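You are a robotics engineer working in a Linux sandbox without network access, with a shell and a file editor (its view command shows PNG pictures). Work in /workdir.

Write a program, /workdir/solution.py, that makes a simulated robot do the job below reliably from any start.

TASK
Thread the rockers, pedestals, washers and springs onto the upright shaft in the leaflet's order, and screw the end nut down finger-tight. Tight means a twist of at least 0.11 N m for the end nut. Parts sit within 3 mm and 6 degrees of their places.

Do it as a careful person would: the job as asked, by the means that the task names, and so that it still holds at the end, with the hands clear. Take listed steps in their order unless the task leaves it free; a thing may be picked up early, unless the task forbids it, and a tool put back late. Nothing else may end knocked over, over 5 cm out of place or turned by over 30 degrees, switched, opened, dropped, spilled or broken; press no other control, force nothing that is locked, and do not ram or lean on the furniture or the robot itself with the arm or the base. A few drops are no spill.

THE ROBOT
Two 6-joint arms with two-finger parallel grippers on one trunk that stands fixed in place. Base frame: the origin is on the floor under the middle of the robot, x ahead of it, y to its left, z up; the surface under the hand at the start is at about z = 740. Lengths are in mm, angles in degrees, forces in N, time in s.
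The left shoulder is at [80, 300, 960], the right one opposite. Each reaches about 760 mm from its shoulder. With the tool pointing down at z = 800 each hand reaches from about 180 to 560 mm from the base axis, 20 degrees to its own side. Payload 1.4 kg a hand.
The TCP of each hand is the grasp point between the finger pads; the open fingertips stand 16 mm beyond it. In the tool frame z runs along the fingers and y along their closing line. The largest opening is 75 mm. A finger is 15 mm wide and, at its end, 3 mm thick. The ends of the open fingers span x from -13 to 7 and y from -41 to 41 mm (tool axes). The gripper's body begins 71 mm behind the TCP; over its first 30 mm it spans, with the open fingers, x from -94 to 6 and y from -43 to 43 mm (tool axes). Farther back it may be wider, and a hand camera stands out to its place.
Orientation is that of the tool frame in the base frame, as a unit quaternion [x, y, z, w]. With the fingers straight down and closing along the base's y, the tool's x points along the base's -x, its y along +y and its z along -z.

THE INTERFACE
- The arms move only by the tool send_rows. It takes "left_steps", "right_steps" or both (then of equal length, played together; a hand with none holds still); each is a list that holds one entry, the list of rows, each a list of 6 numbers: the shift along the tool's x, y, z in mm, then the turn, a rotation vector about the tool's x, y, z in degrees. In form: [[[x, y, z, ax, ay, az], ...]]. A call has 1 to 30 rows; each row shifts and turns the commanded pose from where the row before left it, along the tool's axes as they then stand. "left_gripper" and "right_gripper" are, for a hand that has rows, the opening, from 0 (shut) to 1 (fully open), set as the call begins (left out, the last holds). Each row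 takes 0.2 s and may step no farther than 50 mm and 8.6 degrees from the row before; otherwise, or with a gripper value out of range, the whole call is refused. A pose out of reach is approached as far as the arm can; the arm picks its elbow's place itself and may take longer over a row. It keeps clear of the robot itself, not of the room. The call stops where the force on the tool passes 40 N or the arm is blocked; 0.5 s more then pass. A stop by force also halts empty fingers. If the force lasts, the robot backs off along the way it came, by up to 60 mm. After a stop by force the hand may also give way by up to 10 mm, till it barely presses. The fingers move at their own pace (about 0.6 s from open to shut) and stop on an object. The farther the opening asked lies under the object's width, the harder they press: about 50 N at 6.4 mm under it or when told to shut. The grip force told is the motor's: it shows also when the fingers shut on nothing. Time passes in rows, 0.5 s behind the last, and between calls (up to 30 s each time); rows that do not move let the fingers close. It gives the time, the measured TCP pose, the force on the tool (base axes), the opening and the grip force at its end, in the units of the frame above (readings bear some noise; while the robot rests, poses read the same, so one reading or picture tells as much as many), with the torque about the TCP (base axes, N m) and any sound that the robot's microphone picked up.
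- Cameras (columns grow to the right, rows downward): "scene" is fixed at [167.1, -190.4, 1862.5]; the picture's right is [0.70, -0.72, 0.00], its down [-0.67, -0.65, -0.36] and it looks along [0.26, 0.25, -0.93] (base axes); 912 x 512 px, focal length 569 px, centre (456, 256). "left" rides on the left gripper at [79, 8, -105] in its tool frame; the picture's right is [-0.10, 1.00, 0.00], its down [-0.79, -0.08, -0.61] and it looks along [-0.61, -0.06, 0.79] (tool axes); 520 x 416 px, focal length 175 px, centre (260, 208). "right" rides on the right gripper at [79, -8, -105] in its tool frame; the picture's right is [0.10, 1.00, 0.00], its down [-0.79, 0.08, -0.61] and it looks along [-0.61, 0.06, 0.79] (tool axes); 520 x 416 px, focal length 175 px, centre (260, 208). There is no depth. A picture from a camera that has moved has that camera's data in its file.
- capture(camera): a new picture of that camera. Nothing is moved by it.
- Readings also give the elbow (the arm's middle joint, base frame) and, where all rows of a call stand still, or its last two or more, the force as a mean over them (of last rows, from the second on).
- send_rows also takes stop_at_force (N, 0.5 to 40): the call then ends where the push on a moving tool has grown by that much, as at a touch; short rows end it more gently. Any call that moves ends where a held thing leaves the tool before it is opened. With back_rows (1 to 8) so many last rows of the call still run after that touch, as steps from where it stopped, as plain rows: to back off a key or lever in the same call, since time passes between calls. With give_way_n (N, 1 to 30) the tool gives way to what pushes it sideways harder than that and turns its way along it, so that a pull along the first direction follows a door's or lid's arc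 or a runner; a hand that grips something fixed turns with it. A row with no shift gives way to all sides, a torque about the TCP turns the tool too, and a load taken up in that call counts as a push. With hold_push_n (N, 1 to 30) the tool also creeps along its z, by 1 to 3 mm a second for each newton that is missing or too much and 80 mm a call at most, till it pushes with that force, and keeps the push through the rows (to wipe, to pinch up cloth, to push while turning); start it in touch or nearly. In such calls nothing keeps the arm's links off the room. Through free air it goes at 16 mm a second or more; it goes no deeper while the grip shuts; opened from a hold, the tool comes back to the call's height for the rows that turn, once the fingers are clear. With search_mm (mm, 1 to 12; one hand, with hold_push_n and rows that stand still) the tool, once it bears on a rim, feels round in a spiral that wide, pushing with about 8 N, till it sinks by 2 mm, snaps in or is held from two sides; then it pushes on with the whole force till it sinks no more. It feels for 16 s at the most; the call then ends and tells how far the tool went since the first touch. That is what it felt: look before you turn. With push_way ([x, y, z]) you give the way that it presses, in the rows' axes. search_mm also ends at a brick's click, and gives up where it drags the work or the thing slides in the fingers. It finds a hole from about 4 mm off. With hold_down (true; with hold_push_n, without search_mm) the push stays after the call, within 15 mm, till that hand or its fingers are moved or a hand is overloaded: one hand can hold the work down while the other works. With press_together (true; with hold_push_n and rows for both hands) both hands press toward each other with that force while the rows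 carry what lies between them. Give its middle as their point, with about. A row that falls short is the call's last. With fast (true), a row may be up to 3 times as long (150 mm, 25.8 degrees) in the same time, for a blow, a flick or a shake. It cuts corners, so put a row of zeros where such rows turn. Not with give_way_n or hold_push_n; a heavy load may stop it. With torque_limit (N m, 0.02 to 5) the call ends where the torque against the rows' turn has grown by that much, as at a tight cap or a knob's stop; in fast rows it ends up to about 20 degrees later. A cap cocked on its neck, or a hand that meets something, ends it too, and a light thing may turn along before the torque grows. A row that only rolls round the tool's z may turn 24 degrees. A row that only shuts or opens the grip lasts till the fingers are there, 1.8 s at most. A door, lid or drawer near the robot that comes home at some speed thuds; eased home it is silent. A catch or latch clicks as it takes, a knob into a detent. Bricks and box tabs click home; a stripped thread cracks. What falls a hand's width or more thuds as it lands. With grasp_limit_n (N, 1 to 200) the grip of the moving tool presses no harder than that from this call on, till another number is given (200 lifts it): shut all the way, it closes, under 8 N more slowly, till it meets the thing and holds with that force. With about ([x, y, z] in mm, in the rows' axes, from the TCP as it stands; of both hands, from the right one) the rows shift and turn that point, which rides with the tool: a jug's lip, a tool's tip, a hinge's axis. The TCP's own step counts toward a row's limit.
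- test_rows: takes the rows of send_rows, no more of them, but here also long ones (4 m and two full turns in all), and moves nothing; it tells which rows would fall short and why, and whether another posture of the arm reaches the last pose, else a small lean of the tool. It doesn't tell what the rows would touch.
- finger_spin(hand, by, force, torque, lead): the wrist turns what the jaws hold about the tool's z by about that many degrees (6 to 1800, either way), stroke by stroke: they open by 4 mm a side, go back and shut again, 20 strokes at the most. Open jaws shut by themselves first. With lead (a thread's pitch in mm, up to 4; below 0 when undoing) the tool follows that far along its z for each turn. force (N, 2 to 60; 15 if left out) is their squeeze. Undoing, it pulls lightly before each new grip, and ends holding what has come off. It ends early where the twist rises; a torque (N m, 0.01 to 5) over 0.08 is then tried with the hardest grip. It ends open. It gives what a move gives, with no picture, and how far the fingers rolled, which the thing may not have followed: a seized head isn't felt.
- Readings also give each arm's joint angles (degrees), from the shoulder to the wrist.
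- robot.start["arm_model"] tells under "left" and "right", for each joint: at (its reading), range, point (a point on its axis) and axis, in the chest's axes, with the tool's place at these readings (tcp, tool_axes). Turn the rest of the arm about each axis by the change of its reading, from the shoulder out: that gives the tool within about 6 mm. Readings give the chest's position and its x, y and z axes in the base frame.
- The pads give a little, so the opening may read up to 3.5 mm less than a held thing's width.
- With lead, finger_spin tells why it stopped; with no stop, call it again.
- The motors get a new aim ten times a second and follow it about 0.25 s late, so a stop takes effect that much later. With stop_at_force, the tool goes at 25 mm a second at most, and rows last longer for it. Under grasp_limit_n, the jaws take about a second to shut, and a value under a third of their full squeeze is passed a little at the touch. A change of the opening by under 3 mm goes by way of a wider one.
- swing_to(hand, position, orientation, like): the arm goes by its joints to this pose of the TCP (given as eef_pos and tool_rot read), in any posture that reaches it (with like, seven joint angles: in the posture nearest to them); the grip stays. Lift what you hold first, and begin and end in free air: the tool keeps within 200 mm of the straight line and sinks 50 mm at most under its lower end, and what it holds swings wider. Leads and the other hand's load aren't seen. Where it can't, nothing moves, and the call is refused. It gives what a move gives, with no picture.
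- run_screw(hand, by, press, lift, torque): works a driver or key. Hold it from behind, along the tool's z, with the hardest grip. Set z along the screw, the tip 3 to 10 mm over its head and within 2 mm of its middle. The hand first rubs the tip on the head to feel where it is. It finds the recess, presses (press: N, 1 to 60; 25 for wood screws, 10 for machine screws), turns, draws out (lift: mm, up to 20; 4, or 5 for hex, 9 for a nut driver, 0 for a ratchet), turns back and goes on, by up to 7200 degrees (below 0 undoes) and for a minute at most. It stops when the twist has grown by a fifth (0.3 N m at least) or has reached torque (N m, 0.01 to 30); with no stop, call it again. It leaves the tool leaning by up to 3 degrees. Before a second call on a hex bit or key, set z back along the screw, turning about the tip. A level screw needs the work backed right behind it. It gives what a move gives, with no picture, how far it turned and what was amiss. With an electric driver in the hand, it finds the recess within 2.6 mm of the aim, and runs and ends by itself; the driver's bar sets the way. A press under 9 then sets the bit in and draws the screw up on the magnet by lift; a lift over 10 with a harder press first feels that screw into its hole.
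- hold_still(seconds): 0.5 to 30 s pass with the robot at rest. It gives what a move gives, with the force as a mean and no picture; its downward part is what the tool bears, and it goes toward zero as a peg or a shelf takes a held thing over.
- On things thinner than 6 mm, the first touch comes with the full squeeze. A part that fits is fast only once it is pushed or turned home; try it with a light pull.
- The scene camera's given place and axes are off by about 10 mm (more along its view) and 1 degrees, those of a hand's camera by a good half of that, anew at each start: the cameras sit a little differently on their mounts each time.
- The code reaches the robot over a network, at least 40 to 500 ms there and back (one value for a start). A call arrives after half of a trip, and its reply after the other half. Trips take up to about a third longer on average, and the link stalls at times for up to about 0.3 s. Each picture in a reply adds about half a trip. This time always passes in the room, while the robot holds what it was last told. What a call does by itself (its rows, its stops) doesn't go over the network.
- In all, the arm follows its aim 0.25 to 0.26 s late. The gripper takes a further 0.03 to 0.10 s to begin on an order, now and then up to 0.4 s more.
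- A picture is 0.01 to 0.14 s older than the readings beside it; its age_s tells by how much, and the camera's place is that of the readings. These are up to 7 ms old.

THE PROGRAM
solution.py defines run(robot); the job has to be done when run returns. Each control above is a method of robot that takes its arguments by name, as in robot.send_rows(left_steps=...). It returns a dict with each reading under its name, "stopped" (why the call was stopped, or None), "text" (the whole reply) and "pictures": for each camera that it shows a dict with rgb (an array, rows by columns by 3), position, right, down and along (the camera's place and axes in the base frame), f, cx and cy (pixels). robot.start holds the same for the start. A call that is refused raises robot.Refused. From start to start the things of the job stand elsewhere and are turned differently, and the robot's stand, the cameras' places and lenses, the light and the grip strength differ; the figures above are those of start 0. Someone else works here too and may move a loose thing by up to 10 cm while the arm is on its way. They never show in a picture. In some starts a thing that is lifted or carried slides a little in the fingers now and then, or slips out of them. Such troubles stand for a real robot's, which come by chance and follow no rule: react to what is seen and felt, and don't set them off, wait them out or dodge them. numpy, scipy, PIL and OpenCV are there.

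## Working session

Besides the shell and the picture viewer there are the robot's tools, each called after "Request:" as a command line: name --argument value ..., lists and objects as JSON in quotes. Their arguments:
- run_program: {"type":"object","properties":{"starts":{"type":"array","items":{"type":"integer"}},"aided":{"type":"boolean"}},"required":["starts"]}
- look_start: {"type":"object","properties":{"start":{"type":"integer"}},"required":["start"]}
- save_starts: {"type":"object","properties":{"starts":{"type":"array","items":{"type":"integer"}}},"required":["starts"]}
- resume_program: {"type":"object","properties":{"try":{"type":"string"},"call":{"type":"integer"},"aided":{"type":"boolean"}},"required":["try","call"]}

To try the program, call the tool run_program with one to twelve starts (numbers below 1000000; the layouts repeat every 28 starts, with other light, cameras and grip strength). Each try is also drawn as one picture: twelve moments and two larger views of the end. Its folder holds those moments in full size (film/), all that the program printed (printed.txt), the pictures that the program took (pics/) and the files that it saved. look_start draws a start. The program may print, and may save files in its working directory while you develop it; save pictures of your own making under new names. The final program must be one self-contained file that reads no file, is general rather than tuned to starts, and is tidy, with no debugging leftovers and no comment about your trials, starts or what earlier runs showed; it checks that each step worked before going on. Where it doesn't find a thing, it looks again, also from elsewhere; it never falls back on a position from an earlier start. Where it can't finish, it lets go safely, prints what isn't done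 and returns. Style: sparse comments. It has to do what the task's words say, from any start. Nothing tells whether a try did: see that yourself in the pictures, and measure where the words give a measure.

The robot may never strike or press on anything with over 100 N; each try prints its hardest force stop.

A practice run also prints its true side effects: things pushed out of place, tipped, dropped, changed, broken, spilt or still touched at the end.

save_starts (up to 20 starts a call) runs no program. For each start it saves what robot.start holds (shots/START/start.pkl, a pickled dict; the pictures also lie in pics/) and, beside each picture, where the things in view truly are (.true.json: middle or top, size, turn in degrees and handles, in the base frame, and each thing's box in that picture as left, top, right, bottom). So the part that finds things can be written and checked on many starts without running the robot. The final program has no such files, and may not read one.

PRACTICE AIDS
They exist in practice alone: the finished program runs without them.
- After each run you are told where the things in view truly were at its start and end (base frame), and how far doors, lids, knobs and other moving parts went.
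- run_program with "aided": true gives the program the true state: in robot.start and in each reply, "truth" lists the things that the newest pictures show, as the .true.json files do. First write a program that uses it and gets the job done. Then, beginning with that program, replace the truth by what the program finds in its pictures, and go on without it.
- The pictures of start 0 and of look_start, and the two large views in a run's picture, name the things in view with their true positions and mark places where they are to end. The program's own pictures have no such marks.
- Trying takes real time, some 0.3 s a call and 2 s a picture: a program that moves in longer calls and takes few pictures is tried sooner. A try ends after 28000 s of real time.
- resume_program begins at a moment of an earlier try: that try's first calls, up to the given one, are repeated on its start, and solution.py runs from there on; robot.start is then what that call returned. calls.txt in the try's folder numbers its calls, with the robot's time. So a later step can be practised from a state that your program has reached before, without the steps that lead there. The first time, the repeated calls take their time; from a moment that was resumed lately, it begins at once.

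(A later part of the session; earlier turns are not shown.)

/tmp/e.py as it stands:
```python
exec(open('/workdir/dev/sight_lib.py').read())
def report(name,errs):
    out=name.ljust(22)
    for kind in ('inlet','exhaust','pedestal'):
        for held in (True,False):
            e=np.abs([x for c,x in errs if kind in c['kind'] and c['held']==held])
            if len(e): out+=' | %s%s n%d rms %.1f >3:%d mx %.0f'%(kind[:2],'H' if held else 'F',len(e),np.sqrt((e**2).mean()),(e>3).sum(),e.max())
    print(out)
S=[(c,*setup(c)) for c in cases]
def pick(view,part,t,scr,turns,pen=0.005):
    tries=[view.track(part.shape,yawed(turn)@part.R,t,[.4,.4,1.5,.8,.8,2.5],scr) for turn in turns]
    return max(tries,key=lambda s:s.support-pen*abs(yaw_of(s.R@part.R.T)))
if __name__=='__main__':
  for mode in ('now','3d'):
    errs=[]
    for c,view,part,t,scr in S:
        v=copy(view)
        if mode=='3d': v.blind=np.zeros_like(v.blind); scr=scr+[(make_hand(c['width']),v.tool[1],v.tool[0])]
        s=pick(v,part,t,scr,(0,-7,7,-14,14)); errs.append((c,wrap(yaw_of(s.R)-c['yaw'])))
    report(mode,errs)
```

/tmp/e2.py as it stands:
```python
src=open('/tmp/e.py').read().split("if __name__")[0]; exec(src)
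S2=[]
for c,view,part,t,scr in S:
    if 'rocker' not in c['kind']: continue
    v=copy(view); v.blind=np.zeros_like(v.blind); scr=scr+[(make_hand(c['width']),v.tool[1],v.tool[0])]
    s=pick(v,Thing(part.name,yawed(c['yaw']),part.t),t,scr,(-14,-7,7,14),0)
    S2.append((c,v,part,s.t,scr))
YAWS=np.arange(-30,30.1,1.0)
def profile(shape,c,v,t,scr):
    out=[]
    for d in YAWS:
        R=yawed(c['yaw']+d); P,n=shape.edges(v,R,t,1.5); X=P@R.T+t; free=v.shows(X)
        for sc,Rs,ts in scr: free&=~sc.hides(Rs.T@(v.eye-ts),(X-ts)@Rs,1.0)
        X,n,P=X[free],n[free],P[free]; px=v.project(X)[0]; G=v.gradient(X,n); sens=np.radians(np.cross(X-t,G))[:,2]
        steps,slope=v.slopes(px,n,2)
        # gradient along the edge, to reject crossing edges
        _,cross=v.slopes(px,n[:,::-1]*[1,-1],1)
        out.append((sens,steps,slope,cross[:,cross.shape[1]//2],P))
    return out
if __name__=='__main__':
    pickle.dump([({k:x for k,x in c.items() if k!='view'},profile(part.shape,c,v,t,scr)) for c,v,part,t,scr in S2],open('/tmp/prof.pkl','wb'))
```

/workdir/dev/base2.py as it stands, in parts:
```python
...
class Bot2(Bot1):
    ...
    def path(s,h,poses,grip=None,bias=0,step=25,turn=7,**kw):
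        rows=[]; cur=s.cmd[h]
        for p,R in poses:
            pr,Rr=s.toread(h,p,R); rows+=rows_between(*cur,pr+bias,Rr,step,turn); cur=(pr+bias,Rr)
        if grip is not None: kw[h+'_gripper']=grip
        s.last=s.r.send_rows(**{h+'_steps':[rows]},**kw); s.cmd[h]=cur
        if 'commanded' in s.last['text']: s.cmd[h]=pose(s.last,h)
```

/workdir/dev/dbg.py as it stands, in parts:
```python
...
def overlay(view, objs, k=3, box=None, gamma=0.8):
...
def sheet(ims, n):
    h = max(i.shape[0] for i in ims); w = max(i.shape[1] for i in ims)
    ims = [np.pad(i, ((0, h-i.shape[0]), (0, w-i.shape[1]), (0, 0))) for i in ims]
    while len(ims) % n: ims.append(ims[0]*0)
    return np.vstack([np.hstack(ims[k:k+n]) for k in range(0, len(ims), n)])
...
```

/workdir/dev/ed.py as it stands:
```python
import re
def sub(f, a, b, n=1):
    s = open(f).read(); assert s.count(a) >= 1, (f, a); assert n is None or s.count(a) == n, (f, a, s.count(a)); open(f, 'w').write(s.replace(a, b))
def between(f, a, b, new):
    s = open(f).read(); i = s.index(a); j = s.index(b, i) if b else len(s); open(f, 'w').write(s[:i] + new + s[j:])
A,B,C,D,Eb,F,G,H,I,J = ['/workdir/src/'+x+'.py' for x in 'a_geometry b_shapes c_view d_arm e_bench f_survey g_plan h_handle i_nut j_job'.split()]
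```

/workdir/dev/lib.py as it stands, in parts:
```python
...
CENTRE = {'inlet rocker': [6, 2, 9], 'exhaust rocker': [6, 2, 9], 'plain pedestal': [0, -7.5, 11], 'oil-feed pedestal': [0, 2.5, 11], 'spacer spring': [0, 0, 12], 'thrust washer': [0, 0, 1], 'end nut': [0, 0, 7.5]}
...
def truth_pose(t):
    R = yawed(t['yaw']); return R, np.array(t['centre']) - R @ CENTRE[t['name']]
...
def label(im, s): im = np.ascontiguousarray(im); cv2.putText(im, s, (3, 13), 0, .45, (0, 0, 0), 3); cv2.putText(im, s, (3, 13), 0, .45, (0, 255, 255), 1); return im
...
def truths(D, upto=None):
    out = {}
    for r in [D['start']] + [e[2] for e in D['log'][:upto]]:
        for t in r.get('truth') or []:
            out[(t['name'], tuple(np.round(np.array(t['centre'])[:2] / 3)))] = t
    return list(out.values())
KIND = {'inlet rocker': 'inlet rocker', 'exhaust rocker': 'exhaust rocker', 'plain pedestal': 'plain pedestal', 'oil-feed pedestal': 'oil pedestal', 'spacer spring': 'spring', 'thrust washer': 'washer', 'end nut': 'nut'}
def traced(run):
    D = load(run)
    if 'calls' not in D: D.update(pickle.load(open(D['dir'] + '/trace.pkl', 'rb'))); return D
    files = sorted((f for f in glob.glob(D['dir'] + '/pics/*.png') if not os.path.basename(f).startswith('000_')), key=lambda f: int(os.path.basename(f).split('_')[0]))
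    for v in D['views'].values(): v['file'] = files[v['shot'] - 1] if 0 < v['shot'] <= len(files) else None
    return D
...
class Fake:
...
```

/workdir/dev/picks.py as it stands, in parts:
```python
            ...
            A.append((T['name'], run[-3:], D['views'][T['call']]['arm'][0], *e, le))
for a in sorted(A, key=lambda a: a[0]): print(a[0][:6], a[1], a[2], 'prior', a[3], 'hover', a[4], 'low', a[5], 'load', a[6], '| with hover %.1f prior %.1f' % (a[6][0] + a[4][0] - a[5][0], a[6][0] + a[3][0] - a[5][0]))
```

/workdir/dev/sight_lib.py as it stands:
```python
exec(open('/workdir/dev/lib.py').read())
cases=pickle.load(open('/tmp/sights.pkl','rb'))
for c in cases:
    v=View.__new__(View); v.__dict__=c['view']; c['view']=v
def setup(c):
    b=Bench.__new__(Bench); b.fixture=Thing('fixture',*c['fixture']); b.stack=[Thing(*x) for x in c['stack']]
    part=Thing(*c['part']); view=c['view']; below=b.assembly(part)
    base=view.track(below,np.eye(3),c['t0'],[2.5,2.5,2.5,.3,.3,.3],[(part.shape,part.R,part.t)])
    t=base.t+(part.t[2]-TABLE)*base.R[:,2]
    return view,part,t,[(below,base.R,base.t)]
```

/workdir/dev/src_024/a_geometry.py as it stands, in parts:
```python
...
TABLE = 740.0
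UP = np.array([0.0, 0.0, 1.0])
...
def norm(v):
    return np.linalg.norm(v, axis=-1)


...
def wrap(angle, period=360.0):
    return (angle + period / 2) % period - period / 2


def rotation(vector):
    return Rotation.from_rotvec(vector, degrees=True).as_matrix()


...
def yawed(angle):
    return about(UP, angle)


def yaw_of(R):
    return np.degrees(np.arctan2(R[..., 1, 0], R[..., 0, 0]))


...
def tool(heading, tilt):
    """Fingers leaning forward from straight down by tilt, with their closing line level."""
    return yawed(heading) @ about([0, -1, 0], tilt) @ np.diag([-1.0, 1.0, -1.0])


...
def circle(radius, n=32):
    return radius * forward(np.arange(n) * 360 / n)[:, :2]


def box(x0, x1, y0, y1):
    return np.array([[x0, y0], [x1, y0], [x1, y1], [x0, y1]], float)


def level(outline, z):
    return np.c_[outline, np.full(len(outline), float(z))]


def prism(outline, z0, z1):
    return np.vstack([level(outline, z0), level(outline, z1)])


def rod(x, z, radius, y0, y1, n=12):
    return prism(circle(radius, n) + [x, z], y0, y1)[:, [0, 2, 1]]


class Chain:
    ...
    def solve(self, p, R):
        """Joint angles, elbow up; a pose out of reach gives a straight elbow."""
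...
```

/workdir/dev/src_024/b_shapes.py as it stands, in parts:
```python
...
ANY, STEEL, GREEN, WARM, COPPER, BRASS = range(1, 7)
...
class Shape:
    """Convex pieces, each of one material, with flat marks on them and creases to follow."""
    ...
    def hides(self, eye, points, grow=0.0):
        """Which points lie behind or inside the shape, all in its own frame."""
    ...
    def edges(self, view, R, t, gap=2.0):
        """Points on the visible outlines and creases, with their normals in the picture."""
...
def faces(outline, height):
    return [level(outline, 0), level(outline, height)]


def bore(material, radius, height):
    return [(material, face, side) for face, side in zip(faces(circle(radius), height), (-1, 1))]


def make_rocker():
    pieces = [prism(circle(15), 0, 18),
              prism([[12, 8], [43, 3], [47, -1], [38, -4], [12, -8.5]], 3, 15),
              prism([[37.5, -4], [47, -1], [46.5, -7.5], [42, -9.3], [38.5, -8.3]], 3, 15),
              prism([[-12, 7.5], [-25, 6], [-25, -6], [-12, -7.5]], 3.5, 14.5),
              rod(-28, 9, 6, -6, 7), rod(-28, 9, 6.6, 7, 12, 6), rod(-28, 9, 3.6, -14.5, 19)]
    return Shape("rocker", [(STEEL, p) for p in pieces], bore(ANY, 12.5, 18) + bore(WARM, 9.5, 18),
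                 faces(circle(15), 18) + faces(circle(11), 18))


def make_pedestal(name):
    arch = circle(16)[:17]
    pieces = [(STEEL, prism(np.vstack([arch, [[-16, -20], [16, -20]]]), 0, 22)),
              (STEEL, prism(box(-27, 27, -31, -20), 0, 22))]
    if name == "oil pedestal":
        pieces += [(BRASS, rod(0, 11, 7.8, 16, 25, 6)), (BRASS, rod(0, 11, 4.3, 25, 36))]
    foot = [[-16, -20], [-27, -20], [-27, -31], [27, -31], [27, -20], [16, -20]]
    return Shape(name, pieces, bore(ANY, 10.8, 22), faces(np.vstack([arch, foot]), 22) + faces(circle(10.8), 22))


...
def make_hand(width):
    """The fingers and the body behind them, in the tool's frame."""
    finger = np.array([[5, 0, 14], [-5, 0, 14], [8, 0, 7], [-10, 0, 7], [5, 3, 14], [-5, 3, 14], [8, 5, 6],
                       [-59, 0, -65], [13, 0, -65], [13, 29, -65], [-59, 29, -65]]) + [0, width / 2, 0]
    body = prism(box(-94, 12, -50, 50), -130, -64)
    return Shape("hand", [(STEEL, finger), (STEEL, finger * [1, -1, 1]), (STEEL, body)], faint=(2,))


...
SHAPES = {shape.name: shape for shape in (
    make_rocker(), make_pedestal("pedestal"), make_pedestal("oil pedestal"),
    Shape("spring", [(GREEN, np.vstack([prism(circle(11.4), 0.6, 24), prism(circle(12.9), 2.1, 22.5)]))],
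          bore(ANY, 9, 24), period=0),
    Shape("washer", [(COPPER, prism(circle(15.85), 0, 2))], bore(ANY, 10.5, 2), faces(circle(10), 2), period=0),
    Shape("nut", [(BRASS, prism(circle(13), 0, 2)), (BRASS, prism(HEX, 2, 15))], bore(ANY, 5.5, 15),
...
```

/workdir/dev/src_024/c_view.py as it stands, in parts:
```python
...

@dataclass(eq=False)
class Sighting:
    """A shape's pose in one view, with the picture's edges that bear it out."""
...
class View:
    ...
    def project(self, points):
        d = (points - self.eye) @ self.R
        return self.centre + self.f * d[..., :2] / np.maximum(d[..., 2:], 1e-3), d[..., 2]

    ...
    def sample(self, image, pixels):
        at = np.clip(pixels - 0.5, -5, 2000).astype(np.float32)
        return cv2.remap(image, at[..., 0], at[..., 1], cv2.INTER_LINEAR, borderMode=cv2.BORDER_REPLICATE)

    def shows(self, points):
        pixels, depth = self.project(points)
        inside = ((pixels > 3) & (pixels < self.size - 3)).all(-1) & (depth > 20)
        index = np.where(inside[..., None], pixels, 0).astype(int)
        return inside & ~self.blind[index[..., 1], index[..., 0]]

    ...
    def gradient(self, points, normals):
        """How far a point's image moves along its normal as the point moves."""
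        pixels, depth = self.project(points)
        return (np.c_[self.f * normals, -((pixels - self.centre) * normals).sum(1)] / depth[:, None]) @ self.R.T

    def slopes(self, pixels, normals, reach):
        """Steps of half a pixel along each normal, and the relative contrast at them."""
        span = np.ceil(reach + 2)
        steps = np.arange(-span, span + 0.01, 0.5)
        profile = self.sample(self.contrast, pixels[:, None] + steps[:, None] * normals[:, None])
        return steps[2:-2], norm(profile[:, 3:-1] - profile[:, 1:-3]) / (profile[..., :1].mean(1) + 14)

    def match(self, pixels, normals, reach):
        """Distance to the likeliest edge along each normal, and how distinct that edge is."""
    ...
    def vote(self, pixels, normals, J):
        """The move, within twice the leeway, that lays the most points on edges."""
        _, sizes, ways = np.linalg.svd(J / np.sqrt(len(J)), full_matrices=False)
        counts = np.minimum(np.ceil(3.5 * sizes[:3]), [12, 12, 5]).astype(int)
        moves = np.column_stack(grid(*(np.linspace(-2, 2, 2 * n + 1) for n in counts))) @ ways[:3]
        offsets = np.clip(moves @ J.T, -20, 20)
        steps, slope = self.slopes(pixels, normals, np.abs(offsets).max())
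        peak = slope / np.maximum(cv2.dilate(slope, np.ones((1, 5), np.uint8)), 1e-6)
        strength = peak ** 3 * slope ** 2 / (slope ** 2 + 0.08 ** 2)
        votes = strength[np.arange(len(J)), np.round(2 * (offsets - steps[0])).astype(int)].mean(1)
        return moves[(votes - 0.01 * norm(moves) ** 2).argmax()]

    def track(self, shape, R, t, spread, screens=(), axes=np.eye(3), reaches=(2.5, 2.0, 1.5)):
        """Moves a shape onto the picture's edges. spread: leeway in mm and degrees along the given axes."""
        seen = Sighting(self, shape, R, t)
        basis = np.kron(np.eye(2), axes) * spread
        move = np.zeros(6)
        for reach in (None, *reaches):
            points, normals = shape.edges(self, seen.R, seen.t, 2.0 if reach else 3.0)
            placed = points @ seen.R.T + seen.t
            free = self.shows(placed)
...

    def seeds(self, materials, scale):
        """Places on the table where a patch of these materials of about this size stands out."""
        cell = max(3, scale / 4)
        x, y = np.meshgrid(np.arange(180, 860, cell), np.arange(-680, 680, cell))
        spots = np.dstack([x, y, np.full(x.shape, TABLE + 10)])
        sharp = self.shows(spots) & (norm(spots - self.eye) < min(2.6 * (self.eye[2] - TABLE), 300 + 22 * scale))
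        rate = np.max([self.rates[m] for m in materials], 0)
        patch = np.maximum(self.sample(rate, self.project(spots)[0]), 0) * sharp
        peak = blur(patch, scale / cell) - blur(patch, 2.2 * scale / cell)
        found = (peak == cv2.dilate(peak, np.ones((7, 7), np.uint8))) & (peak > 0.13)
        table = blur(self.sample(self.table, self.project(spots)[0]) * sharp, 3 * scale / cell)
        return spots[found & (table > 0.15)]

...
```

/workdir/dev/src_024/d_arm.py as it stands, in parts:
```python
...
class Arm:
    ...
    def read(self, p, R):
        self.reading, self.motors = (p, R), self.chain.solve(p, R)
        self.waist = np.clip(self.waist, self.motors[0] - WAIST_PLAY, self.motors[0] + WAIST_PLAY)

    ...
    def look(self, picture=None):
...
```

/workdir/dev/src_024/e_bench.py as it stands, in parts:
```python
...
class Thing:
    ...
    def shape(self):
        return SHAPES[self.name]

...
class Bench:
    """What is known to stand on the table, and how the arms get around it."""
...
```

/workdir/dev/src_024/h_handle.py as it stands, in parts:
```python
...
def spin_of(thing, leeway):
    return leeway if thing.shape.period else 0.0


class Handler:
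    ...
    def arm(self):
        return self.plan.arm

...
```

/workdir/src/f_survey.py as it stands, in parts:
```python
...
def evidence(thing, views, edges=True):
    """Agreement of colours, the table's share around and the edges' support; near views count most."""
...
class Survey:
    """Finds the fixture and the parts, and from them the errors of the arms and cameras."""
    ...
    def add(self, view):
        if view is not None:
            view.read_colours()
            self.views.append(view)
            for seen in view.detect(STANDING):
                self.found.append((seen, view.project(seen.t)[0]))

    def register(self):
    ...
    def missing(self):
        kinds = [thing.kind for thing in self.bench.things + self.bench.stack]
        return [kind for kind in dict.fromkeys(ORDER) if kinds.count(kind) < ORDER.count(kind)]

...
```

View /tmp/a.png

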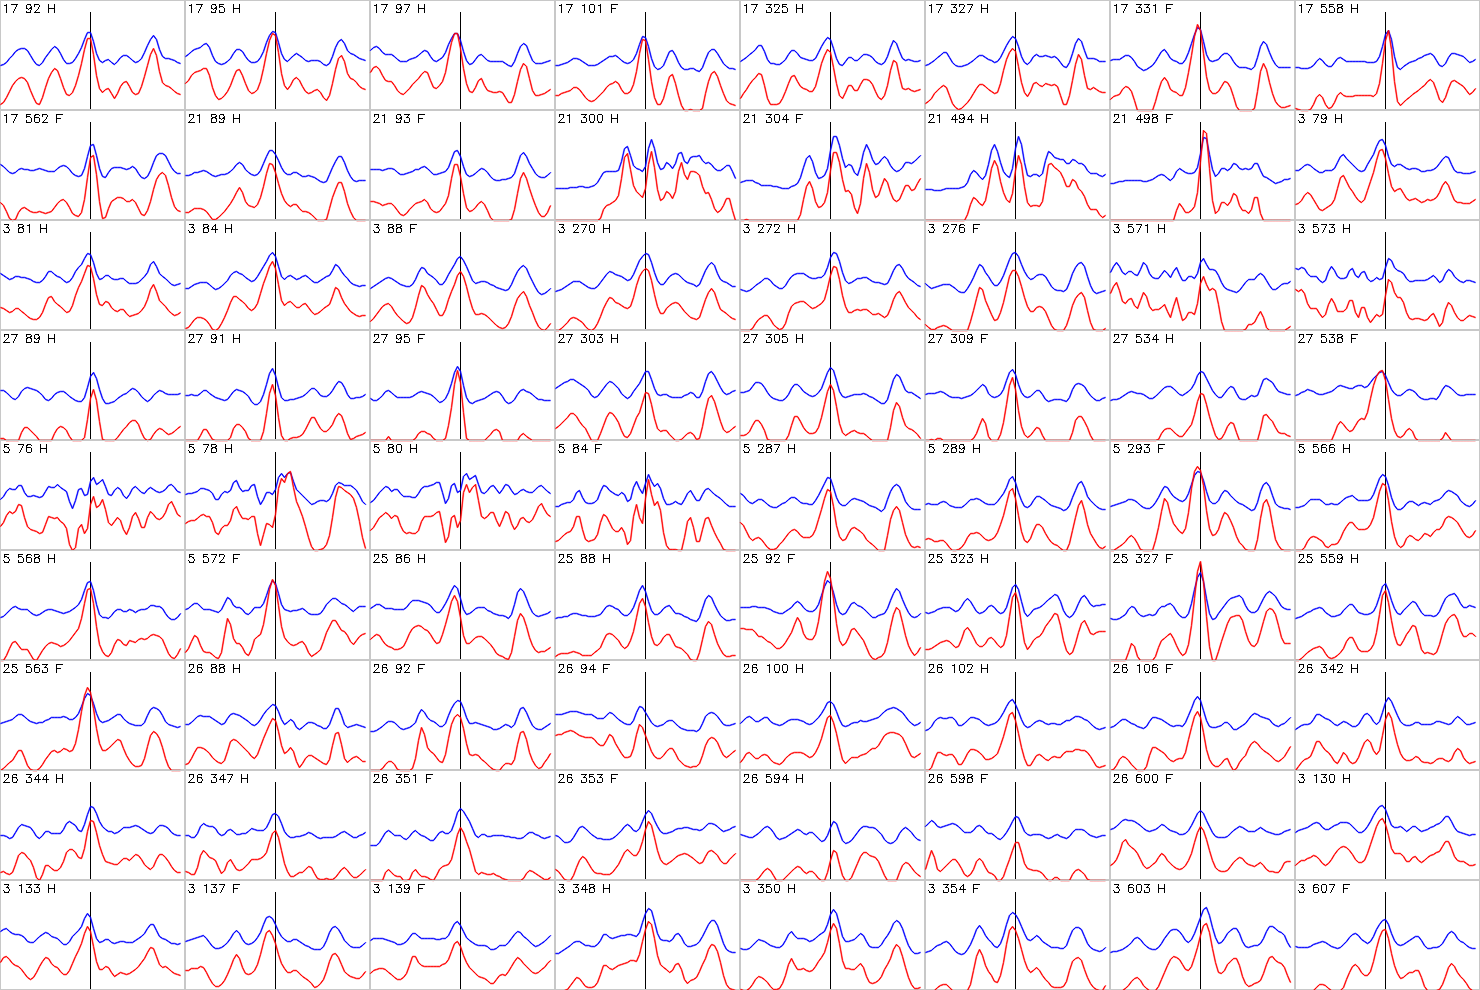

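```bash
cd /workdir; export OMP_NUM_THREADS=1; cat > /tmp/v.py <<'E'
exec(open('/tmp/e2.py').read().split("YAWS=")[0])
ims=[]
xs,ys=np.meshgrid(np.arange(8,54,.1),np.arange(-16,14,.1)); acc=np.zeros(xs.shape); n=0
for c,v,part,t,scr in S2:
    R=yawed(c['yaw']); e=R.T@(v.eye-t)
    if e[0]<0: continue
    print(c['run'],c['call'],c['kind'][:2],c['held'],e,'az %.0f'%np.degrees(np.arctan2(e[1],e[0]-40)))
    g=v.contrast[...,0]; sx=np.abs(cv2.Sobel(g,cv2.CV_32F,1,0,ksize=3))/8/(g+14)
    a=np.mean([v.sample(sx,v.project(np.dstack([xs,ys,np.full(xs.shape,z)])@R.T+t)[0]) for z in (5,7,9,11,13)],0)
    acc+=a/(a+.015); n+=1
    u=v.project(t+9*UP+R[:,0]*15)[0].astype(int); bx=(u[0]-40,u[1]-26,u[0]+40,u[1]+26)
    im=overlay(v,[],5,bx,blind=False,gamma=.55); ims.append(label(im,'%s %d'%(c['run'],c['call'])))
acc=(acc-acc.min())/(acc.max()-acc.min()); im=cv2.cvtColor((255*acc**2).astype(np.uint8),cv2.COLOR_GRAY2BGR); im=cv2.resize(im,None,fx=2,fy=2)
for p in SHAPES['rocker'].pieces[:3]:
    for x,y,z in p: cv2.circle(im,(int((x-8)*20),int((y+16)*20)),3,(0,0,255),-1)
cv2.imwrite('/tmp/b.png',im); sheet(ims[:16],4)
E
rm -f /tmp/a.png /tmp/b.png; python3 /tmp/v.py
```

```text
021_start21 300 in True [138.6  16.5  -7.6] az 9
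021_start21 304 in False [140.4   7.9  13.7] az 4
021_start21 494 in True [137.8  13.8  15.3] az 8
021_start21 498 in False [137.   19.2  41.1] az 11
021_start21 595 ex True [137.2  15.   15. ] az 9
021_start21 599 ex False [137.7  15.9  44.6] az 9
021_start3 571 in True [130.8 -39.8  21.4] az -24
021_start3 573 in True [131.6 -38.9  20.9] az -23
021_start3 703 ex True [134.4 -34.4  -5.2] az -20
021_start3 705 ex True [133.2 -34.6  -4.4] az -20
021_start3 707 ex True [134.3 -34.4  -4.4] az -20
022_start5 76 in True [137.8 -29.3  -1.5] az -17
022_start5 78 in True [137.7 -26.7  -3.3] az -15
022_start5 80 in True [138.1 -25.6  -2.1] az -15
022_start5 84 in False [137.3 -27.9  20.6] az -16
022_start5 154 ex True [138.   16.2  -1. ] az 9
022_start5 158 ex False [139.1  15.   23.8] az 9
022_start5 646 ex True [137.3 -25.7  -6.3] az -15
022_start5 648 ex True [136.9 -26.3  -5.5] az -15
022_start5 652 ex False [142.4 -20.7  22.4] az -11
```

View /tmp/a.png

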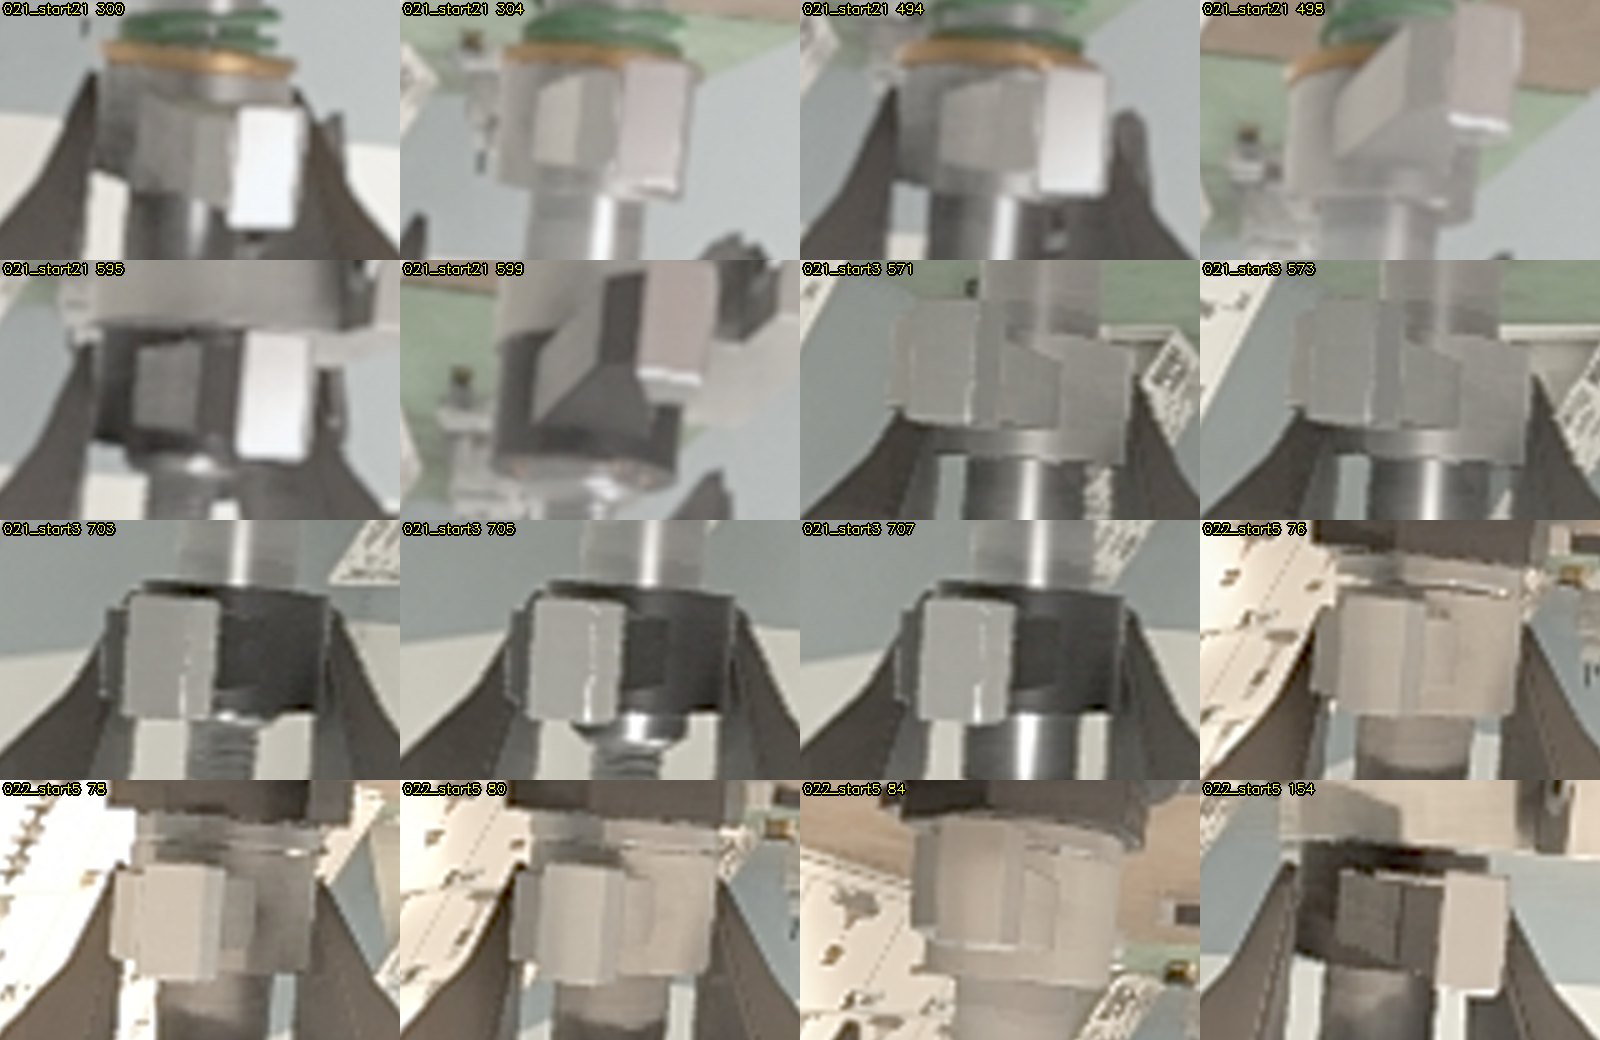

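View /tmp/b.png

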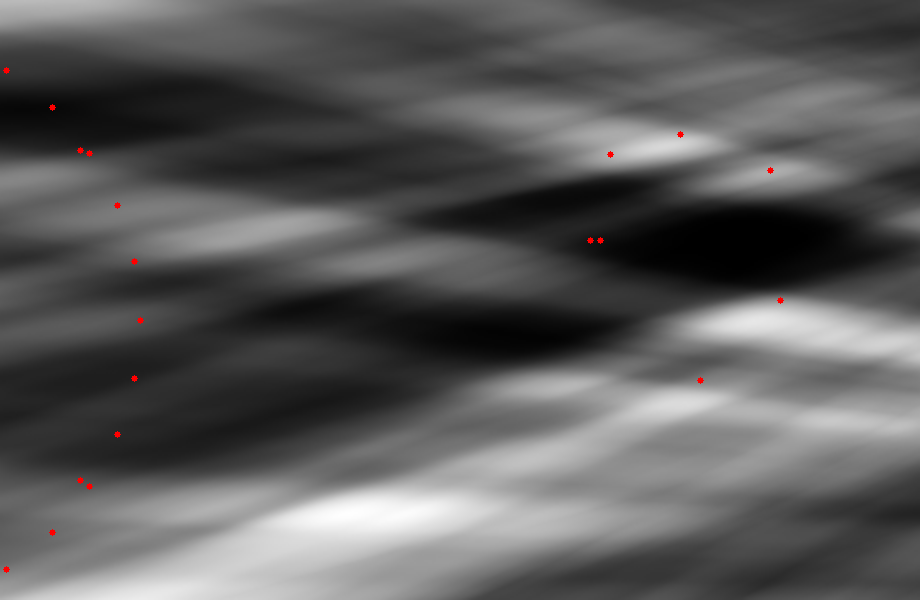

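```bash
cd /workdir; export OMP_NUM_THREADS=1; cat > /tmp/fit.py <<'E'
exec(open('/tmp/e2.py').read().split("YAWS=")[0])
def mk(p):
    nose=[[37.5,-4],[p['nx'],p['ny1']],[p['nx'],p['ny0']],[p['bx'],p['by']],[38.5,-8.3]]
    x=p['sx']
    pieces=[prism(circle(15),0,18),
        prism([[12,p['a0']],[p['ax'],p['ay']],[p['nx'],p['ny1']],[38,p['a2']],[12,p['a1']]],p['z0'],18-p['z0']),
        prism(nose,p['nz'],18-p['nz']),
        prism([[-12,7.5],[-25,6],[-25,-6],[-12,-7.5]],3.5,14.5),
        rod(x,9,p['r1'],p['y0'],p['y1']),rod(x,9,p['r2'],p['y1'],p['y2'],6),
        np.vstack([rod(x,9,p['r3'],p['e0']+p['c0'],p['e1']-p['c1']),rod(x,9,p['r4'],p['e0'],p['e1'])])]
    face=np.array([[p['nx'],y,z] for y,z in((p['ny0'],p['nz']),(p['ny1'],p['nz']),(p['ny1'],18-p['nz']),(p['ny0'],18-p['nz']))])
    return Shape('rocker',[(STEEL,q) for q in pieces],[],faces(circle(15),18)+faces(circle(11),18)+[face])
P=dict(nx=46.5,ny1=.1,ny0=-7.3,bx=41.7,by=-8.9,ax=42.3,ay=4,a0=8,a1=-8.5,a2=-4,z0=3,nz=3,sx=-28,r1=6,y0=-6,y1=7,r2=6.6,y2=12,r3=3.6,r4=2.2,e0=-14.5,e1=19,c0=1.8,c1=.8)
NOSE='nx ny1 ny0 bx by ax ay a0 a1 z0 nz'.split()
def rate(shape,c,v,t,scr,d=0):
    R=yawed(c['yaw']+d); Q,n=shape.edges(v,R,t,1.0); X=Q@R.T+t; free=v.shows(X)
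    for sc,Rs,ts in scr[1:]: free&=~sc.hides(Rs.T@(v.eye-ts),(X-ts)@Rs,1.0)
    free&=norm(Q[:,:2])>15.2
    X,n=X[free],n[free]; px=v.project(X)[0]
    steps,slope=v.slopes(px,n,2); cross=v.slopes(px,n[:,::-1]*[1,-1],1)[1]; cross=cross[:,cross.shape[1]//2,None]
    peak=slope/np.maximum(cv2.dilate(slope,np.ones((1,5),np.uint8)),1e-6)
    st=(peak**6*slope**2/(slope**2+.04**2+(1.5*cross)**2)*np.exp(-.5*(steps/1.0)**2)).max(1)
    return st.mean()
nose=[s for s in S2 if (yawed(s[0]['yaw']).T@(s[1].eye-s[3]))[0]>0]; screw=[s for s in S2 if not any(s is x for x in nose)][::2]
def total(p,group): sh=mk(p); return np.mean([rate(sh,c,v,t,scr) for c,v,part,t,scr in group])
print('old',[np.mean([rate(SHAPES['rocker'],c,v,t,scr) for c,v,part,t,scr in g]) for g in (nose,screw)],'new',total(P,nose),total(P,screw))
for step in (.5,.3,.2):
    for k in P:
        g=nose if k in NOSE else screw
        if k=='a2': continue
        best=total(P,g)
        for way in (step,-step):
            moved=False
            for _ in range(4):
                q={**P,k:P[k]+way}; s=total(q,g)
                if s>best+3e-4: best,P,moved=s,q,True
                else: break
            if moved: break
    print(step,total(P,nose),total(P,screw),{k:round(x,1) for k,x in P.items()},flush=True)
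E
time python3 /tmp/fit.py
```

```text
old [np.float64(0.3598000024227425), np.float64(0.4811124483214831)] new 0.44196672934358416 0.49072487434359424
0.5 0.48826781840750355 0.534311163669431 {'nx': 45.0, 'ny1': -0.4, 'ny0': -6.8, 'bx': 40.7, 'by': -8.4, 'ax': 42.3, 'ay': 4, 'a0': 7.0, 'a1': -8.5, 'a2': -4, 'z0': 4.0, 'nz': 2.5, 'sx': -28.5, 'r1': 7.0, 'y0': -6, 'y1': 7, 'r2': 7.1, 'y2': 12, 'r3': 3.6, 'r4': 1.7, 'e0': -14.0, 'e1': 19.5, 'c0': 1.8, 'c1': 0.8}
0.3 0.5070008108385877 0.5453491060769096 {'nx': 45.9, 'ny1': -0.4, 'ny0': -7.1, 'bx': 41.0, 'by': -8.4, 'ax': 42.3, 'ay': 4, 'a0': 8.2, 'a1': -7.9, 'a2': -4, 'z0': 4.0, 'nz': 2.5, 'sx': -27.6, 'r1': 7.0, 'y0': -5.7, 'y1': 7, 'r2': 7.1, 'y2': 12, 'r3': 3.6, 'r4': 2.0, 'e0': -14.0, 'e1': 19.8, 'c0': 1.8, 'c1': 0.8}
0.2 0.5072331779575211 0.5477649129255981 {'nx': 45.9, 'ny1': -0.4, 'ny0': -7.1, 'bx': 41.2, 'by': -8.4, 'ax': 42.3, 'ay': 4, 'a0': 8.2, 'a1': -7.9, 'a2': -4, 'z0': 4.0, 'nz': 2.5, 'sx': -27.6, 'r1': 7.0, 'y0': -5.9, 'y1': 7, 'r2': 7.1, 'y2': 12, 'r3': 3.6, 'r4': 2.0, 'e0': -14.0, 'e1': 19.8, 'c0': 1.6, 'c1': 0.8}
real	0m36.208s
user	0m33.685s
sys	0m2.298s
```

```bash
cd /workdir; export OMP_NUM_THREADS=1; python3 - <<'E'
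exec(open('/workdir/dev/ed.py').read())
between(B,'def make_rocker():','def make_pedestal','''def make_rocker():
    screw = np.vstack([rod(-28, 9, 3.6, -12.4, 19), rod(-28, 9, 2, -14, 19.8, 6)])
    pieces = [prism(circle(15), 0, 18),
              prism([[12, 8.2], [42.3, 4], [46, -0.4], [38, -4], [12, -8]], 4, 14),
              prism([[37.5, -4], [46, -0.4], [46, -7.1], [41.2, -8.5], [38.5, -8.3]], 2.5, 15.5),
              prism([[-12, 7.5], [-25, 6], [-25, -6], [-12, -7.5]], 4, 14),
              rod(-28, 9, 7, -6, 7), rod(-28, 9, 7.1, 7, 12, 6), screw]
    nose = level(box(-7.1, -0.4, 2.5, 15.5), 46)[:, [2, 0, 1]]
    return Shape("rocker", [(STEEL, p) for p in pieces], bore(ANY, 12.5, 18) + bore(WARM, 9.5, 18),
                 faces(circle(15), 18) + faces(circle(11), 18) + [nose])


''')
between(C,'    def track(self, shape','    def seeds(self','''    def outline(self, shape, R, t, screens, gap):
        """The shape's edges that nothing hides: points, normals, pixels, and how a shift or turn moves them."""
        points, normals = shape.edges(self, R, t, gap)
        placed = points @ R.T + t
        free = self.shows(placed)
        for screen, Rs, ts in screens:
            free &= ~screen.hides(Rs.T @ (self.eye - ts), (placed - ts) @ Rs, 1.0)
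        points, normals, placed = points[free], normals[free], placed[free]
        J = self.gradient(placed, normals)
        return points, normals, self.project(placed)[0], np.c_[J, np.radians(np.cross(placed - t, J))]

    def track(self, shape, R, t, spread, screens=(), axes=np.eye(3), reaches=(2.5, 2.0, 1.5)):
        """Moves a shape onto the picture's edges. spread: leeway in mm and degrees along the given axes."""
        seen = Sighting(self, shape, R, t)
        basis = np.kron(np.eye(2), axes) * spread
        move = np.zeros(6)
        for reach in (None, *reaches):
            points, normals, pixels, J = self.outline(shape, seen.R, seen.t, screens, 2.0 if reach else 3.0)
            if len(points) < 8:
                return Sighting(self, shape, R, t)
            J = J @ basis
            if reach is None:
                move += self.vote(pixels, normals, J)
            else:
                offset, distinct = self.match(pixels, normals, reach)
                # Rounded edges look a little smaller than they are.
                offset += 0.17 * np.sign(((pixels - self.project(seen.t + seen.R @ shape.middle)[0]) * normals).sum(1))
                step, trust = np.zeros(6), 4 * min(1, 30 / len(points))
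                for _ in range(4):
                    weights = trust * distinct / (1 + ((offset - J @ step) / (0.35 * reach)) ** 2)
                    step = np.linalg.solve((J.T * weights) @ J + np.eye(6), (J.T * weights) @ offset - move)
                move += step
                seen.points, seen.normals, seen.weights = points, normals, weights
                seen.pixels = pixels + offset[:, None] * normals
                seen.support = (distinct * (np.abs(offset - J @ step) < 1)).mean()
            seen.R, seen.t = rotation((basis @ move)[3:]) @ R, t + (basis @ move)[:3]
        return seen

    def bears_out(self, shape, R, t, screens):
        """How well the picture shows those edges that tell a shape's turn, faint ones too."""
        _, normals, pixels, J = self.outline(shape, R, t, screens, 1.5)
        if len(pixels) < 8:
            return 0.0
        steps, slope = self.slopes(pixels, normals, 2)
        along = self.slopes(pixels, normals[:, ::-1] * [1, -1], 2)[1][:, steps == 0]
        strength = crests(slope) ** 6 * slope ** 2 / (slope ** 2 + 0.03 ** 2 + (1.5 * along) ** 2)
        strength = (strength * np.exp(-0.5 * (steps / 1.2) ** 2)).max(1)
        return np.average(strength, weights=np.clip(np.abs(J[:, 5]), 0.01, 0.6))

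    def yaw_near(self, shape, yaw, t, screens):
        """The likeliest turn of a level shape, given what it is thought to be."""
        turns = np.arange(-36.0, 37)
        fit = np.convolve([self.bears_out(shape, R, t, screens) for R in yawed(yaw + turns)], [0.25, 0.5, 0.25], "same")
        near = np.abs(turns - turns[(fit - 0.003 * np.abs(turns)).argmax()]) < 3
        return yaw + np.average(turns[near], weights=np.exp(40 * fit[near]))

''')
sub(C,'''        peak = slope / np.maximum(cv2.dilate(slope, np.ones((1, 5), np.uint8)), 1e-6)
        strength = peak ** 3 *''','''        strength = crests(slope) ** 3 *''')
sub(C,'''@dataclass(eq=False)
class Sighting:''','''def crests(rows):
    """One at the local maxima along each row, and less beside them."""
    return rows / np.maximum(cv2.dilate(rows, np.ones((1, 5), np.uint8)), 1e-6)


@dataclass(eq=False)
class Sighting:''')
E
cat > /tmp/e5.py <<'E'
src=open('/tmp/e.py').read().split("if __name__")[0]; exec(src)
rng=np.random.default_rng(0)
for rep in range(2):
  errs=[]; e0=[]; sup=[]
  for c,view,part,t,scr in S:
    v=copy(view); v.blind=np.zeros_like(v.blind); scr=scr+[(make_hand(c['width']),v.tool[1],v.tool[0])]
    prior=c['yaw']+rng.normal(0,5)
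    s=pick(v,Thing(part.name,yawed(prior),part.t),t,scr,(0,-7,7,-14,14)); e0.append((c,wrap(yaw_of(s.R)-c['yaw']))); sup.append(s.support)
    y=v.yaw_near(part.shape,prior,s.t,scr); errs.append((c,wrap(y-c['yaw'])))
    if abs(errs[-1][1])>2.4: print(c['run'],c['call'],c['kind'],'%.1f'%errs[-1][1],'prior %.1f'%(prior-c['yaw']))
  report('track',e0); report('profile',errs); print(np.sort(sup)[:8]*100)
E
time python3 /tmp/e5.py
```

```text
025_start26 647 plain pedestal 2.6 prior 5.2
track                  | inH n44 rms 0.6 >3:0 mx 2 | inF n28 rms 0.4 >3:0 mx 1 | exH n37 rms 0.6 >3:0 mx 2 | exF n23 rms 0.6 >3:0 mx 1 | peH n2 rms 0.6 >3:0 mx 1 | peF n25 rms 0.9 >3:0 mx 3
profile                | inH n44 rms 0.6 >3:0 mx 2 | inF n28 rms 0.4 >3:0 mx 1 | exH n37 rms 0.6 >3:0 mx 2 | exF n23 rms 0.7 >3:0 mx 2 | peH n2 rms 1.1 >3:0 mx 1 | peF n25 rms 0.8 >3:0 mx 3
[50.5 51.3 55.  56.1 56.7 57.3 58.2 58.4]
022_start5 78 inlet rocker -14.7 prior -8.8
track                  | inH n44 rms 0.6 >3:0 mx 1 | inF n28 rms 0.5 >3:0 mx 1 | exH n37 rms 0.6 >3:0 mx 2 | exF n23 rms 0.7 >3:0 mx 2 | peH n2 rms 1.6 >3:0 mx 2 | peF n25 rms 0.7 >3:0 mx 2
profile                | inH n44 rms 2.3 >3:1 mx 15 | inF n28 rms 0.4 >3:0 mx 1 | exH n37 rms 0.6 >3:0 mx 2 | exF n23 rms 0.8 >3:0 mx 2 | peH n2 rms 1.0 >3:0 mx 1 | peF n25 rms 0.6 >3:0 mx 1
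[50.  52.5 53.9 54.9 55.8 58.5 58.6 59.1]
real	1m22.688s
user	1m20.044s
sys	0m2.557s
```

```bash
cd /workdir; export OMP_NUM_THREADS=1; cat > /tmp/e6.py <<'E'
src=open('/tmp/e.py').read().split("if __name__")[0]; exec(src)
M=[]
for c,view,part,t,scr in S:
    v=copy(view); v.blind=np.zeros_like(v.blind); scr=scr+[(make_hand(c['width']),v.tool[1],v.tool[0])]
    tries=[v.track(part.shape,yawed(c['yaw']+turn),t,[.4,.4,1.5,.8,.8,2.5],scr) for turn in np.arange(-24.5,25,3.5)]
    e=np.abs([wrap(yaw_of(s.R)-c['yaw']) for s in tries]); a=np.array([s.support for s in tries]); b=np.array([v.bears_out(part.shape,s.R,s.t,scr) for s in tries])
    good=np.abs(np.arange(-24.5,25,3.5))<4
    M.append((c,[np.median((x)[good])-x[e>3.5].max() for x in (a,b,(a+b)/2)]))
for kind in ('inlet','exhaust','pedestal'):
    m=np.array([x for c,x in M if kind in c['kind']]); print(kind); print(100*np.sort(m,0)[:8].T, 100*np.median(m,0))
E
time python3 /tmp/e6.py
```

```text
inlet
[[ 0.   0.3  2.5  5.3  8.5  8.5  9.2  9.5]
 [-0.6  0.   0.7  4.2  4.5  7.6  7.8  7.9]
 [ 0.   2.3  3.2  4.1  6.8 11.  11.  11.2]] [17.4 16.1 19.1]
exhaust
[[ 2.1  7.8  8.3  9.   9.6 11.2 11.7 12.5]
 [10.  13.6 14.7 15.6 16.6 18.4 18.8 19.1]
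 [13.2 13.5 14.2 14.7 14.9 15.5 15.7 16.7]] [18.8 24.6 21.9]
pedestal
[[ 2.7  3.6  5.9  9.   9.1  9.8  9.9 10.1]
 [12.9 18.9 23.4 25.6 25.8 25.9 27.3 27.8]
 [ 7.4 14.3 14.8 17.8 18.2 18.7 19.2 19.4]] [11.  30.8 21.1]
real	0m35.983s
user	0m33.450s
sys	0m2.500s
```

```bash
cd /workdir; export OMP_NUM_THREADS=1; python3 - <<'E'
exec(open('/workdir/dev/ed.py').read())
between(C,'    def yaw_near(','    def seeds(self','')
between(J,'        t, screens = base.t + (part.t[2]','        print(" ", part.kind','''        # A rocker's ends stand out in front of the fingers.
        view.blind[:] = False
        screens = [(below, base.R, base.t), (make_hand(self.arm.width), *view.tool[::-1])]
        t = base.t + (part.t[2] - TABLE) * base.R[:, 2]
        tries = [view.track(part.shape, yawed(turn) @ part.R, t, [0.4, 0.4, 1.5, 0.8, 0.8, spin_of(part, 2.5)], screens)
                 for turn in (turns if part.shape.period else (0,))]
        seen = max(tries, key=lambda seen: seen.support + view.bears_out(part.shape, seen.R, seen.t, screens)
                   - 0.008 * abs(yaw_of(seen.R @ part.R.T)))
''')
E
cat dev/chk.py; cat dev/hl.py; ls dev
```

```text
# survey result against the truth:  python3 dev/chk.py RUN...
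exec(open('/workdir/dev/lib.py').read())
for run in sys.argv[1:]:
    D = traced(os.path.basename(run)); end = min([k for k, s in D['out'] if s.startswith('missing')]); k = min(i for i in D['views'] if i > end); things = D['views'][k]['things']
    T = [t for t in truths(D, k) if t['name'] in CENTRE]; E = []; bad = []; used = set()
    for t in T:
        R, p = truth_pose(t); j = min(range(len(things)), key=lambda j: norm(things[j][2] - p) + 99 * (things[j][0] in ('rack', 'fixture')))
        if norm(things[j][2] - p) > 25: bad.append(('miss', t['name'], p.round().tolist())); continue
        if things[j][3] != KIND[t['name']]: bad.append(('kind', t['name'], things[j][3]))
        E.append(np.r_[(things[j][2] - p)[:2], wrap(yaw_of(things[j][1]) - t['yaw']) if SHAPES[things[j][0]].period == 360 else np.nan]); used.add(j)
    E = np.array(E); f = [x for x in things if x[0] == 'fixture'][0]
    print(os.path.basename(run)[4:], [s for _, s in D['out'] if s.startswith('missing')][0], 'mean', np.nanmean(E, 0), 'sd', np.nanstd(E, 0), 'fixyaw %.1f' % wrap(yaw_of(f[1]), 180), bad, 'extra', [(x[3], x[2][:2].round().tolist()) for j, x in enumerate(things) if j not in used and x[0] not in ('rack', 'fixture')])
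# calls with the held part's true and believed place about the shaft:  python3 dev/hl.py RUN a b
exec(open('/workdir/dev/lib.py').read())
D = traced(sys.argv[1]); ax = D['fixture'][1] * [1, 1, 0]; last = None
for a, b in zip(sys.argv[2::2], sys.argv[3::2]):
  for i in range(int(a), int(b) + 1):
    n, kw, r = D['log'][i - 1]; c = D['calls'].get(i)
    if c:
        h = c['arm']; p, R = c['pose']; L = c['load']; s = ''
        if L: last = L
        if last:
            T = [t for t in r.get('truth') or [] if t['name'] in CENTRE and KIND[t['name']] == last[0]]
            T = min(T, key=lambda t: norm(truth_pose(t)[1] - last[2]), default=None)
            s = ('est %s' % (L[2] - ax) if L else '') + (' true %s t%d y%d' % (truth_pose(T)[1] - ax, T['tilt'], T['yaw']) if T else '')
        print(i, h[0], '>'.join(c['where'].split('>')[-3:])[-18:], 'h%.0f t%.0f' % (heading_of(R), tilt_of(R)), 'lag', c['lag'].round(), 'w', r[h + '_gripper_width'], s)
    else: print(i, n, *['| %s s%.2f d%s r%s' % (t['name'], t['support'], t['t'] - t['t0'], turn_of(t['R'] @ t['R0'].T)) for t in D['tracks'] if t['call'] == i and t['where'] != 'learn'][:3])
    for k, s in D['out']:
        if k == i: print('   >>', s[:70])
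base0.py
base1.py
base2.py
cal1.py
chk.py
dbg.py
ed.py
exp1.py
exp2.py
exp3.py
exp_drop.py
exp_survey.py
geo.py
hl.py
hov.py
inhand.py
insp.py
kin.py
ld.py
lg.py
lib.py
out.py
pic.py
picks.py
pl.py
pl2.py
sight_lib.py
sight_stats.py
sights.py
slides.py
slips.py
sq.py
src_015
src_017
src_018
src_019
src_021
src_024
sv.py
texts.py
tl.py
tr.py
truecam.py
vis.py
wrap.py
yaws.py
```

```bash
cd /workdir; export OMP_NUM_THREADS=1; cat > dev/resurvey.py <<'E'
# the survey's recorded pictures through the present code:  python3 dev/resurvey.py RUN...
exec(open('/workdir/dev/lib.py').read())
for run in sys.argv[1:]:
    D = traced(os.path.basename(run)); b = Bench(Fake(D['start'])); S = Survey(b); arms = {a.name: a for a in b.arms}
    for a in b.arms: S.add(a.look(D['start']['pictures'][a.name]))
    ends = [k for k, s in D['out'] if s.startswith('missing')]
    if not ends: continue
    n = 0
    for i, V in D['views'].items():
        if i == 0 or i > ends[0] or 'calibrate' in V['where']: continue
        a = arms[V['arm']]; pic = dict(D['log'][i - 1][2]['pictures'][a.name]); pic['rgb'] = cv2.imread(V['file'])[:, :, ::-1].copy(); a.waist = V['joints'][0]; a.width = V['width']
        S.add(a.look(pic)); n += 1
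        if n == 8: S.register()
    S.register()
    T = [t for t in truths(D, ends[0]) if t['name'] in CENTRE]; E = []; bad = []; used = set(); sup = []
    for t in T:
        R, p = truth_pose(t); th = min(b.things, key=lambda x: norm(x.t - p) + 99 * (x.name in ('rack', 'fixture')))
        if norm(th.t - p) > 25: bad.append(('miss', t['name'])); continue
        if th.kind != KIND[t['name']]: bad.append(('kind', t['name'], th.kind))
        used.add(id(th))
        if th.name == 'rocker': E.append(np.r_[(th.t - p)[:2], wrap(yaw_of(th.R) - t['yaw'])]); sup.append(evidence(th, S.views)[2])
    print(os.path.basename(run), S.missing(), 'rockers mean', np.mean(E, 0), 'sd', np.std(E, 0), 'support', 100 * np.sort(sup)[[0, -1]], bad, [(x.kind, x.t[:2].round().tolist()) for x in b.things if id(x) not in used and x.name not in ('rack', 'fixture')], flush=True)
E
ls -d runs/02[0-5]* | xargs -P2 -n 12 python3 dev/resurvey.py
```

```text
020_start10 [] rockers mean [ 0.5 -0.2 -0.2] sd [0.9 0.3 0.4] support [77.4 81.5] [] [('plain pedestal', [699.0, 79.0])]
021_start17 [] rockers mean [-0.3  0.5  0.3] sd [0.9 0.7 0.2] support [72.5 80.2] [] []
020_start12 [] rockers mean [0.1 0.7 0.5] sd [0.8 0.7 0.4] support [73.3 77.8] [] []
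021_start21 [] rockers mean [-1.1  1.7  0.4] sd [0.8 1.  0.3] support [62.1 72.6] [] []
020_start13 [] rockers mean [0.2 1.2 0.5] sd [0.6 0.6 0.2] support [61.7 72.6] [] []
021_start3 [] rockers mean [ 0.8 -0.   0.6] sd [1.2 0.7 0.3] support [68.3 77.7] [] []
020_start16 [] rockers mean [0.9 0.4 0.1] sd [0.8 0.6 0.2] support [64.3 75.8] [] []
022_start27 [] rockers mean [0.5 0.1 0.3] sd [0.7 0.4 0.3] support [62.6 68.4] [] []
020_start20 [] rockers mean [0.3 0.6 0.5] sd [0.5 0.6 0.3] support [67.  77.9] [] []
022_start5 [] rockers mean [ 0.8 -0.3  0.3] sd [0.5 0.7 0.3] support [75.7 83. ] [] []
020_start21 [] rockers mean [-1.2  1.6  0.4] sd [0.8 1.  0.4] support [63.2 72.5] [] []
023_start10 [] rockers mean [ 0.6 -0.  -0.1] sd [0.8 0.2 0.3] support [76.7 82.5] [] []
020_start22 [] rockers mean [-1.   0.4  0.6] sd [1.  0.6 0.3] support [72.4 80.4] [] []
023_start12 [] rockers mean [0.3 0.5 0.3] sd [0.7 0.8 0.4] support [72.8 77.7] [] []
020_start23 [] rockers mean [-0.8  0.6  0.5] sd [0.6 0.8 0.4] support [65.  74.8] [] [('nut', [701.0, -217.0])]
024_start10 [] rockers mean [ 0.9 -0.1 -0.1] sd [0.9 0.3 0.3] support [76.3 81.6] [] []
020_start24 [] rockers mean [ 1.6 -0.8  0.5] sd [0.5 0.6 0.2] support [77.5 85.2] [('miss', 'exhaust rocker')] []
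024_start12 [] rockers mean [0.2 0.5 0.4] sd [0.8 0.8 0.4] support [72.7 77.8] [] []
020_start4 [] rockers mean [1.4 0.6 0.5] sd [0.6 0.5 0.6] support [70.9 79.8] [] []
025_start25 [] rockers mean [ 0.3 -0.1  0.5] sd [0.7 0.8 0.3] support [75.2 82.2] [] []
020_start6 [] rockers mean [0.3 0.9 0.6] sd [0.2 0.5 0.3] support [69.4 78.6] [] [('nut', [557.0, -13.0])]
025_start26 [] rockers mean [-0.2  0.   0.4] sd [0.6 0.5 0.4] support [63.1 72. ] [('miss', 'exhaust rocker')] [('nut', [386.0, -49.0])]
020_start8 [] rockers mean [ 0.7 -0.2  0.4] sd [0.7 0.4 0.4] support [75.9 80.6] [] [('nut', [482.0, -486.0])]
025_start3 [] rockers mean [ 0.9 -0.4  0.3] sd [1.1 0.7 0.4] support [67.6 77.2] [] []
```

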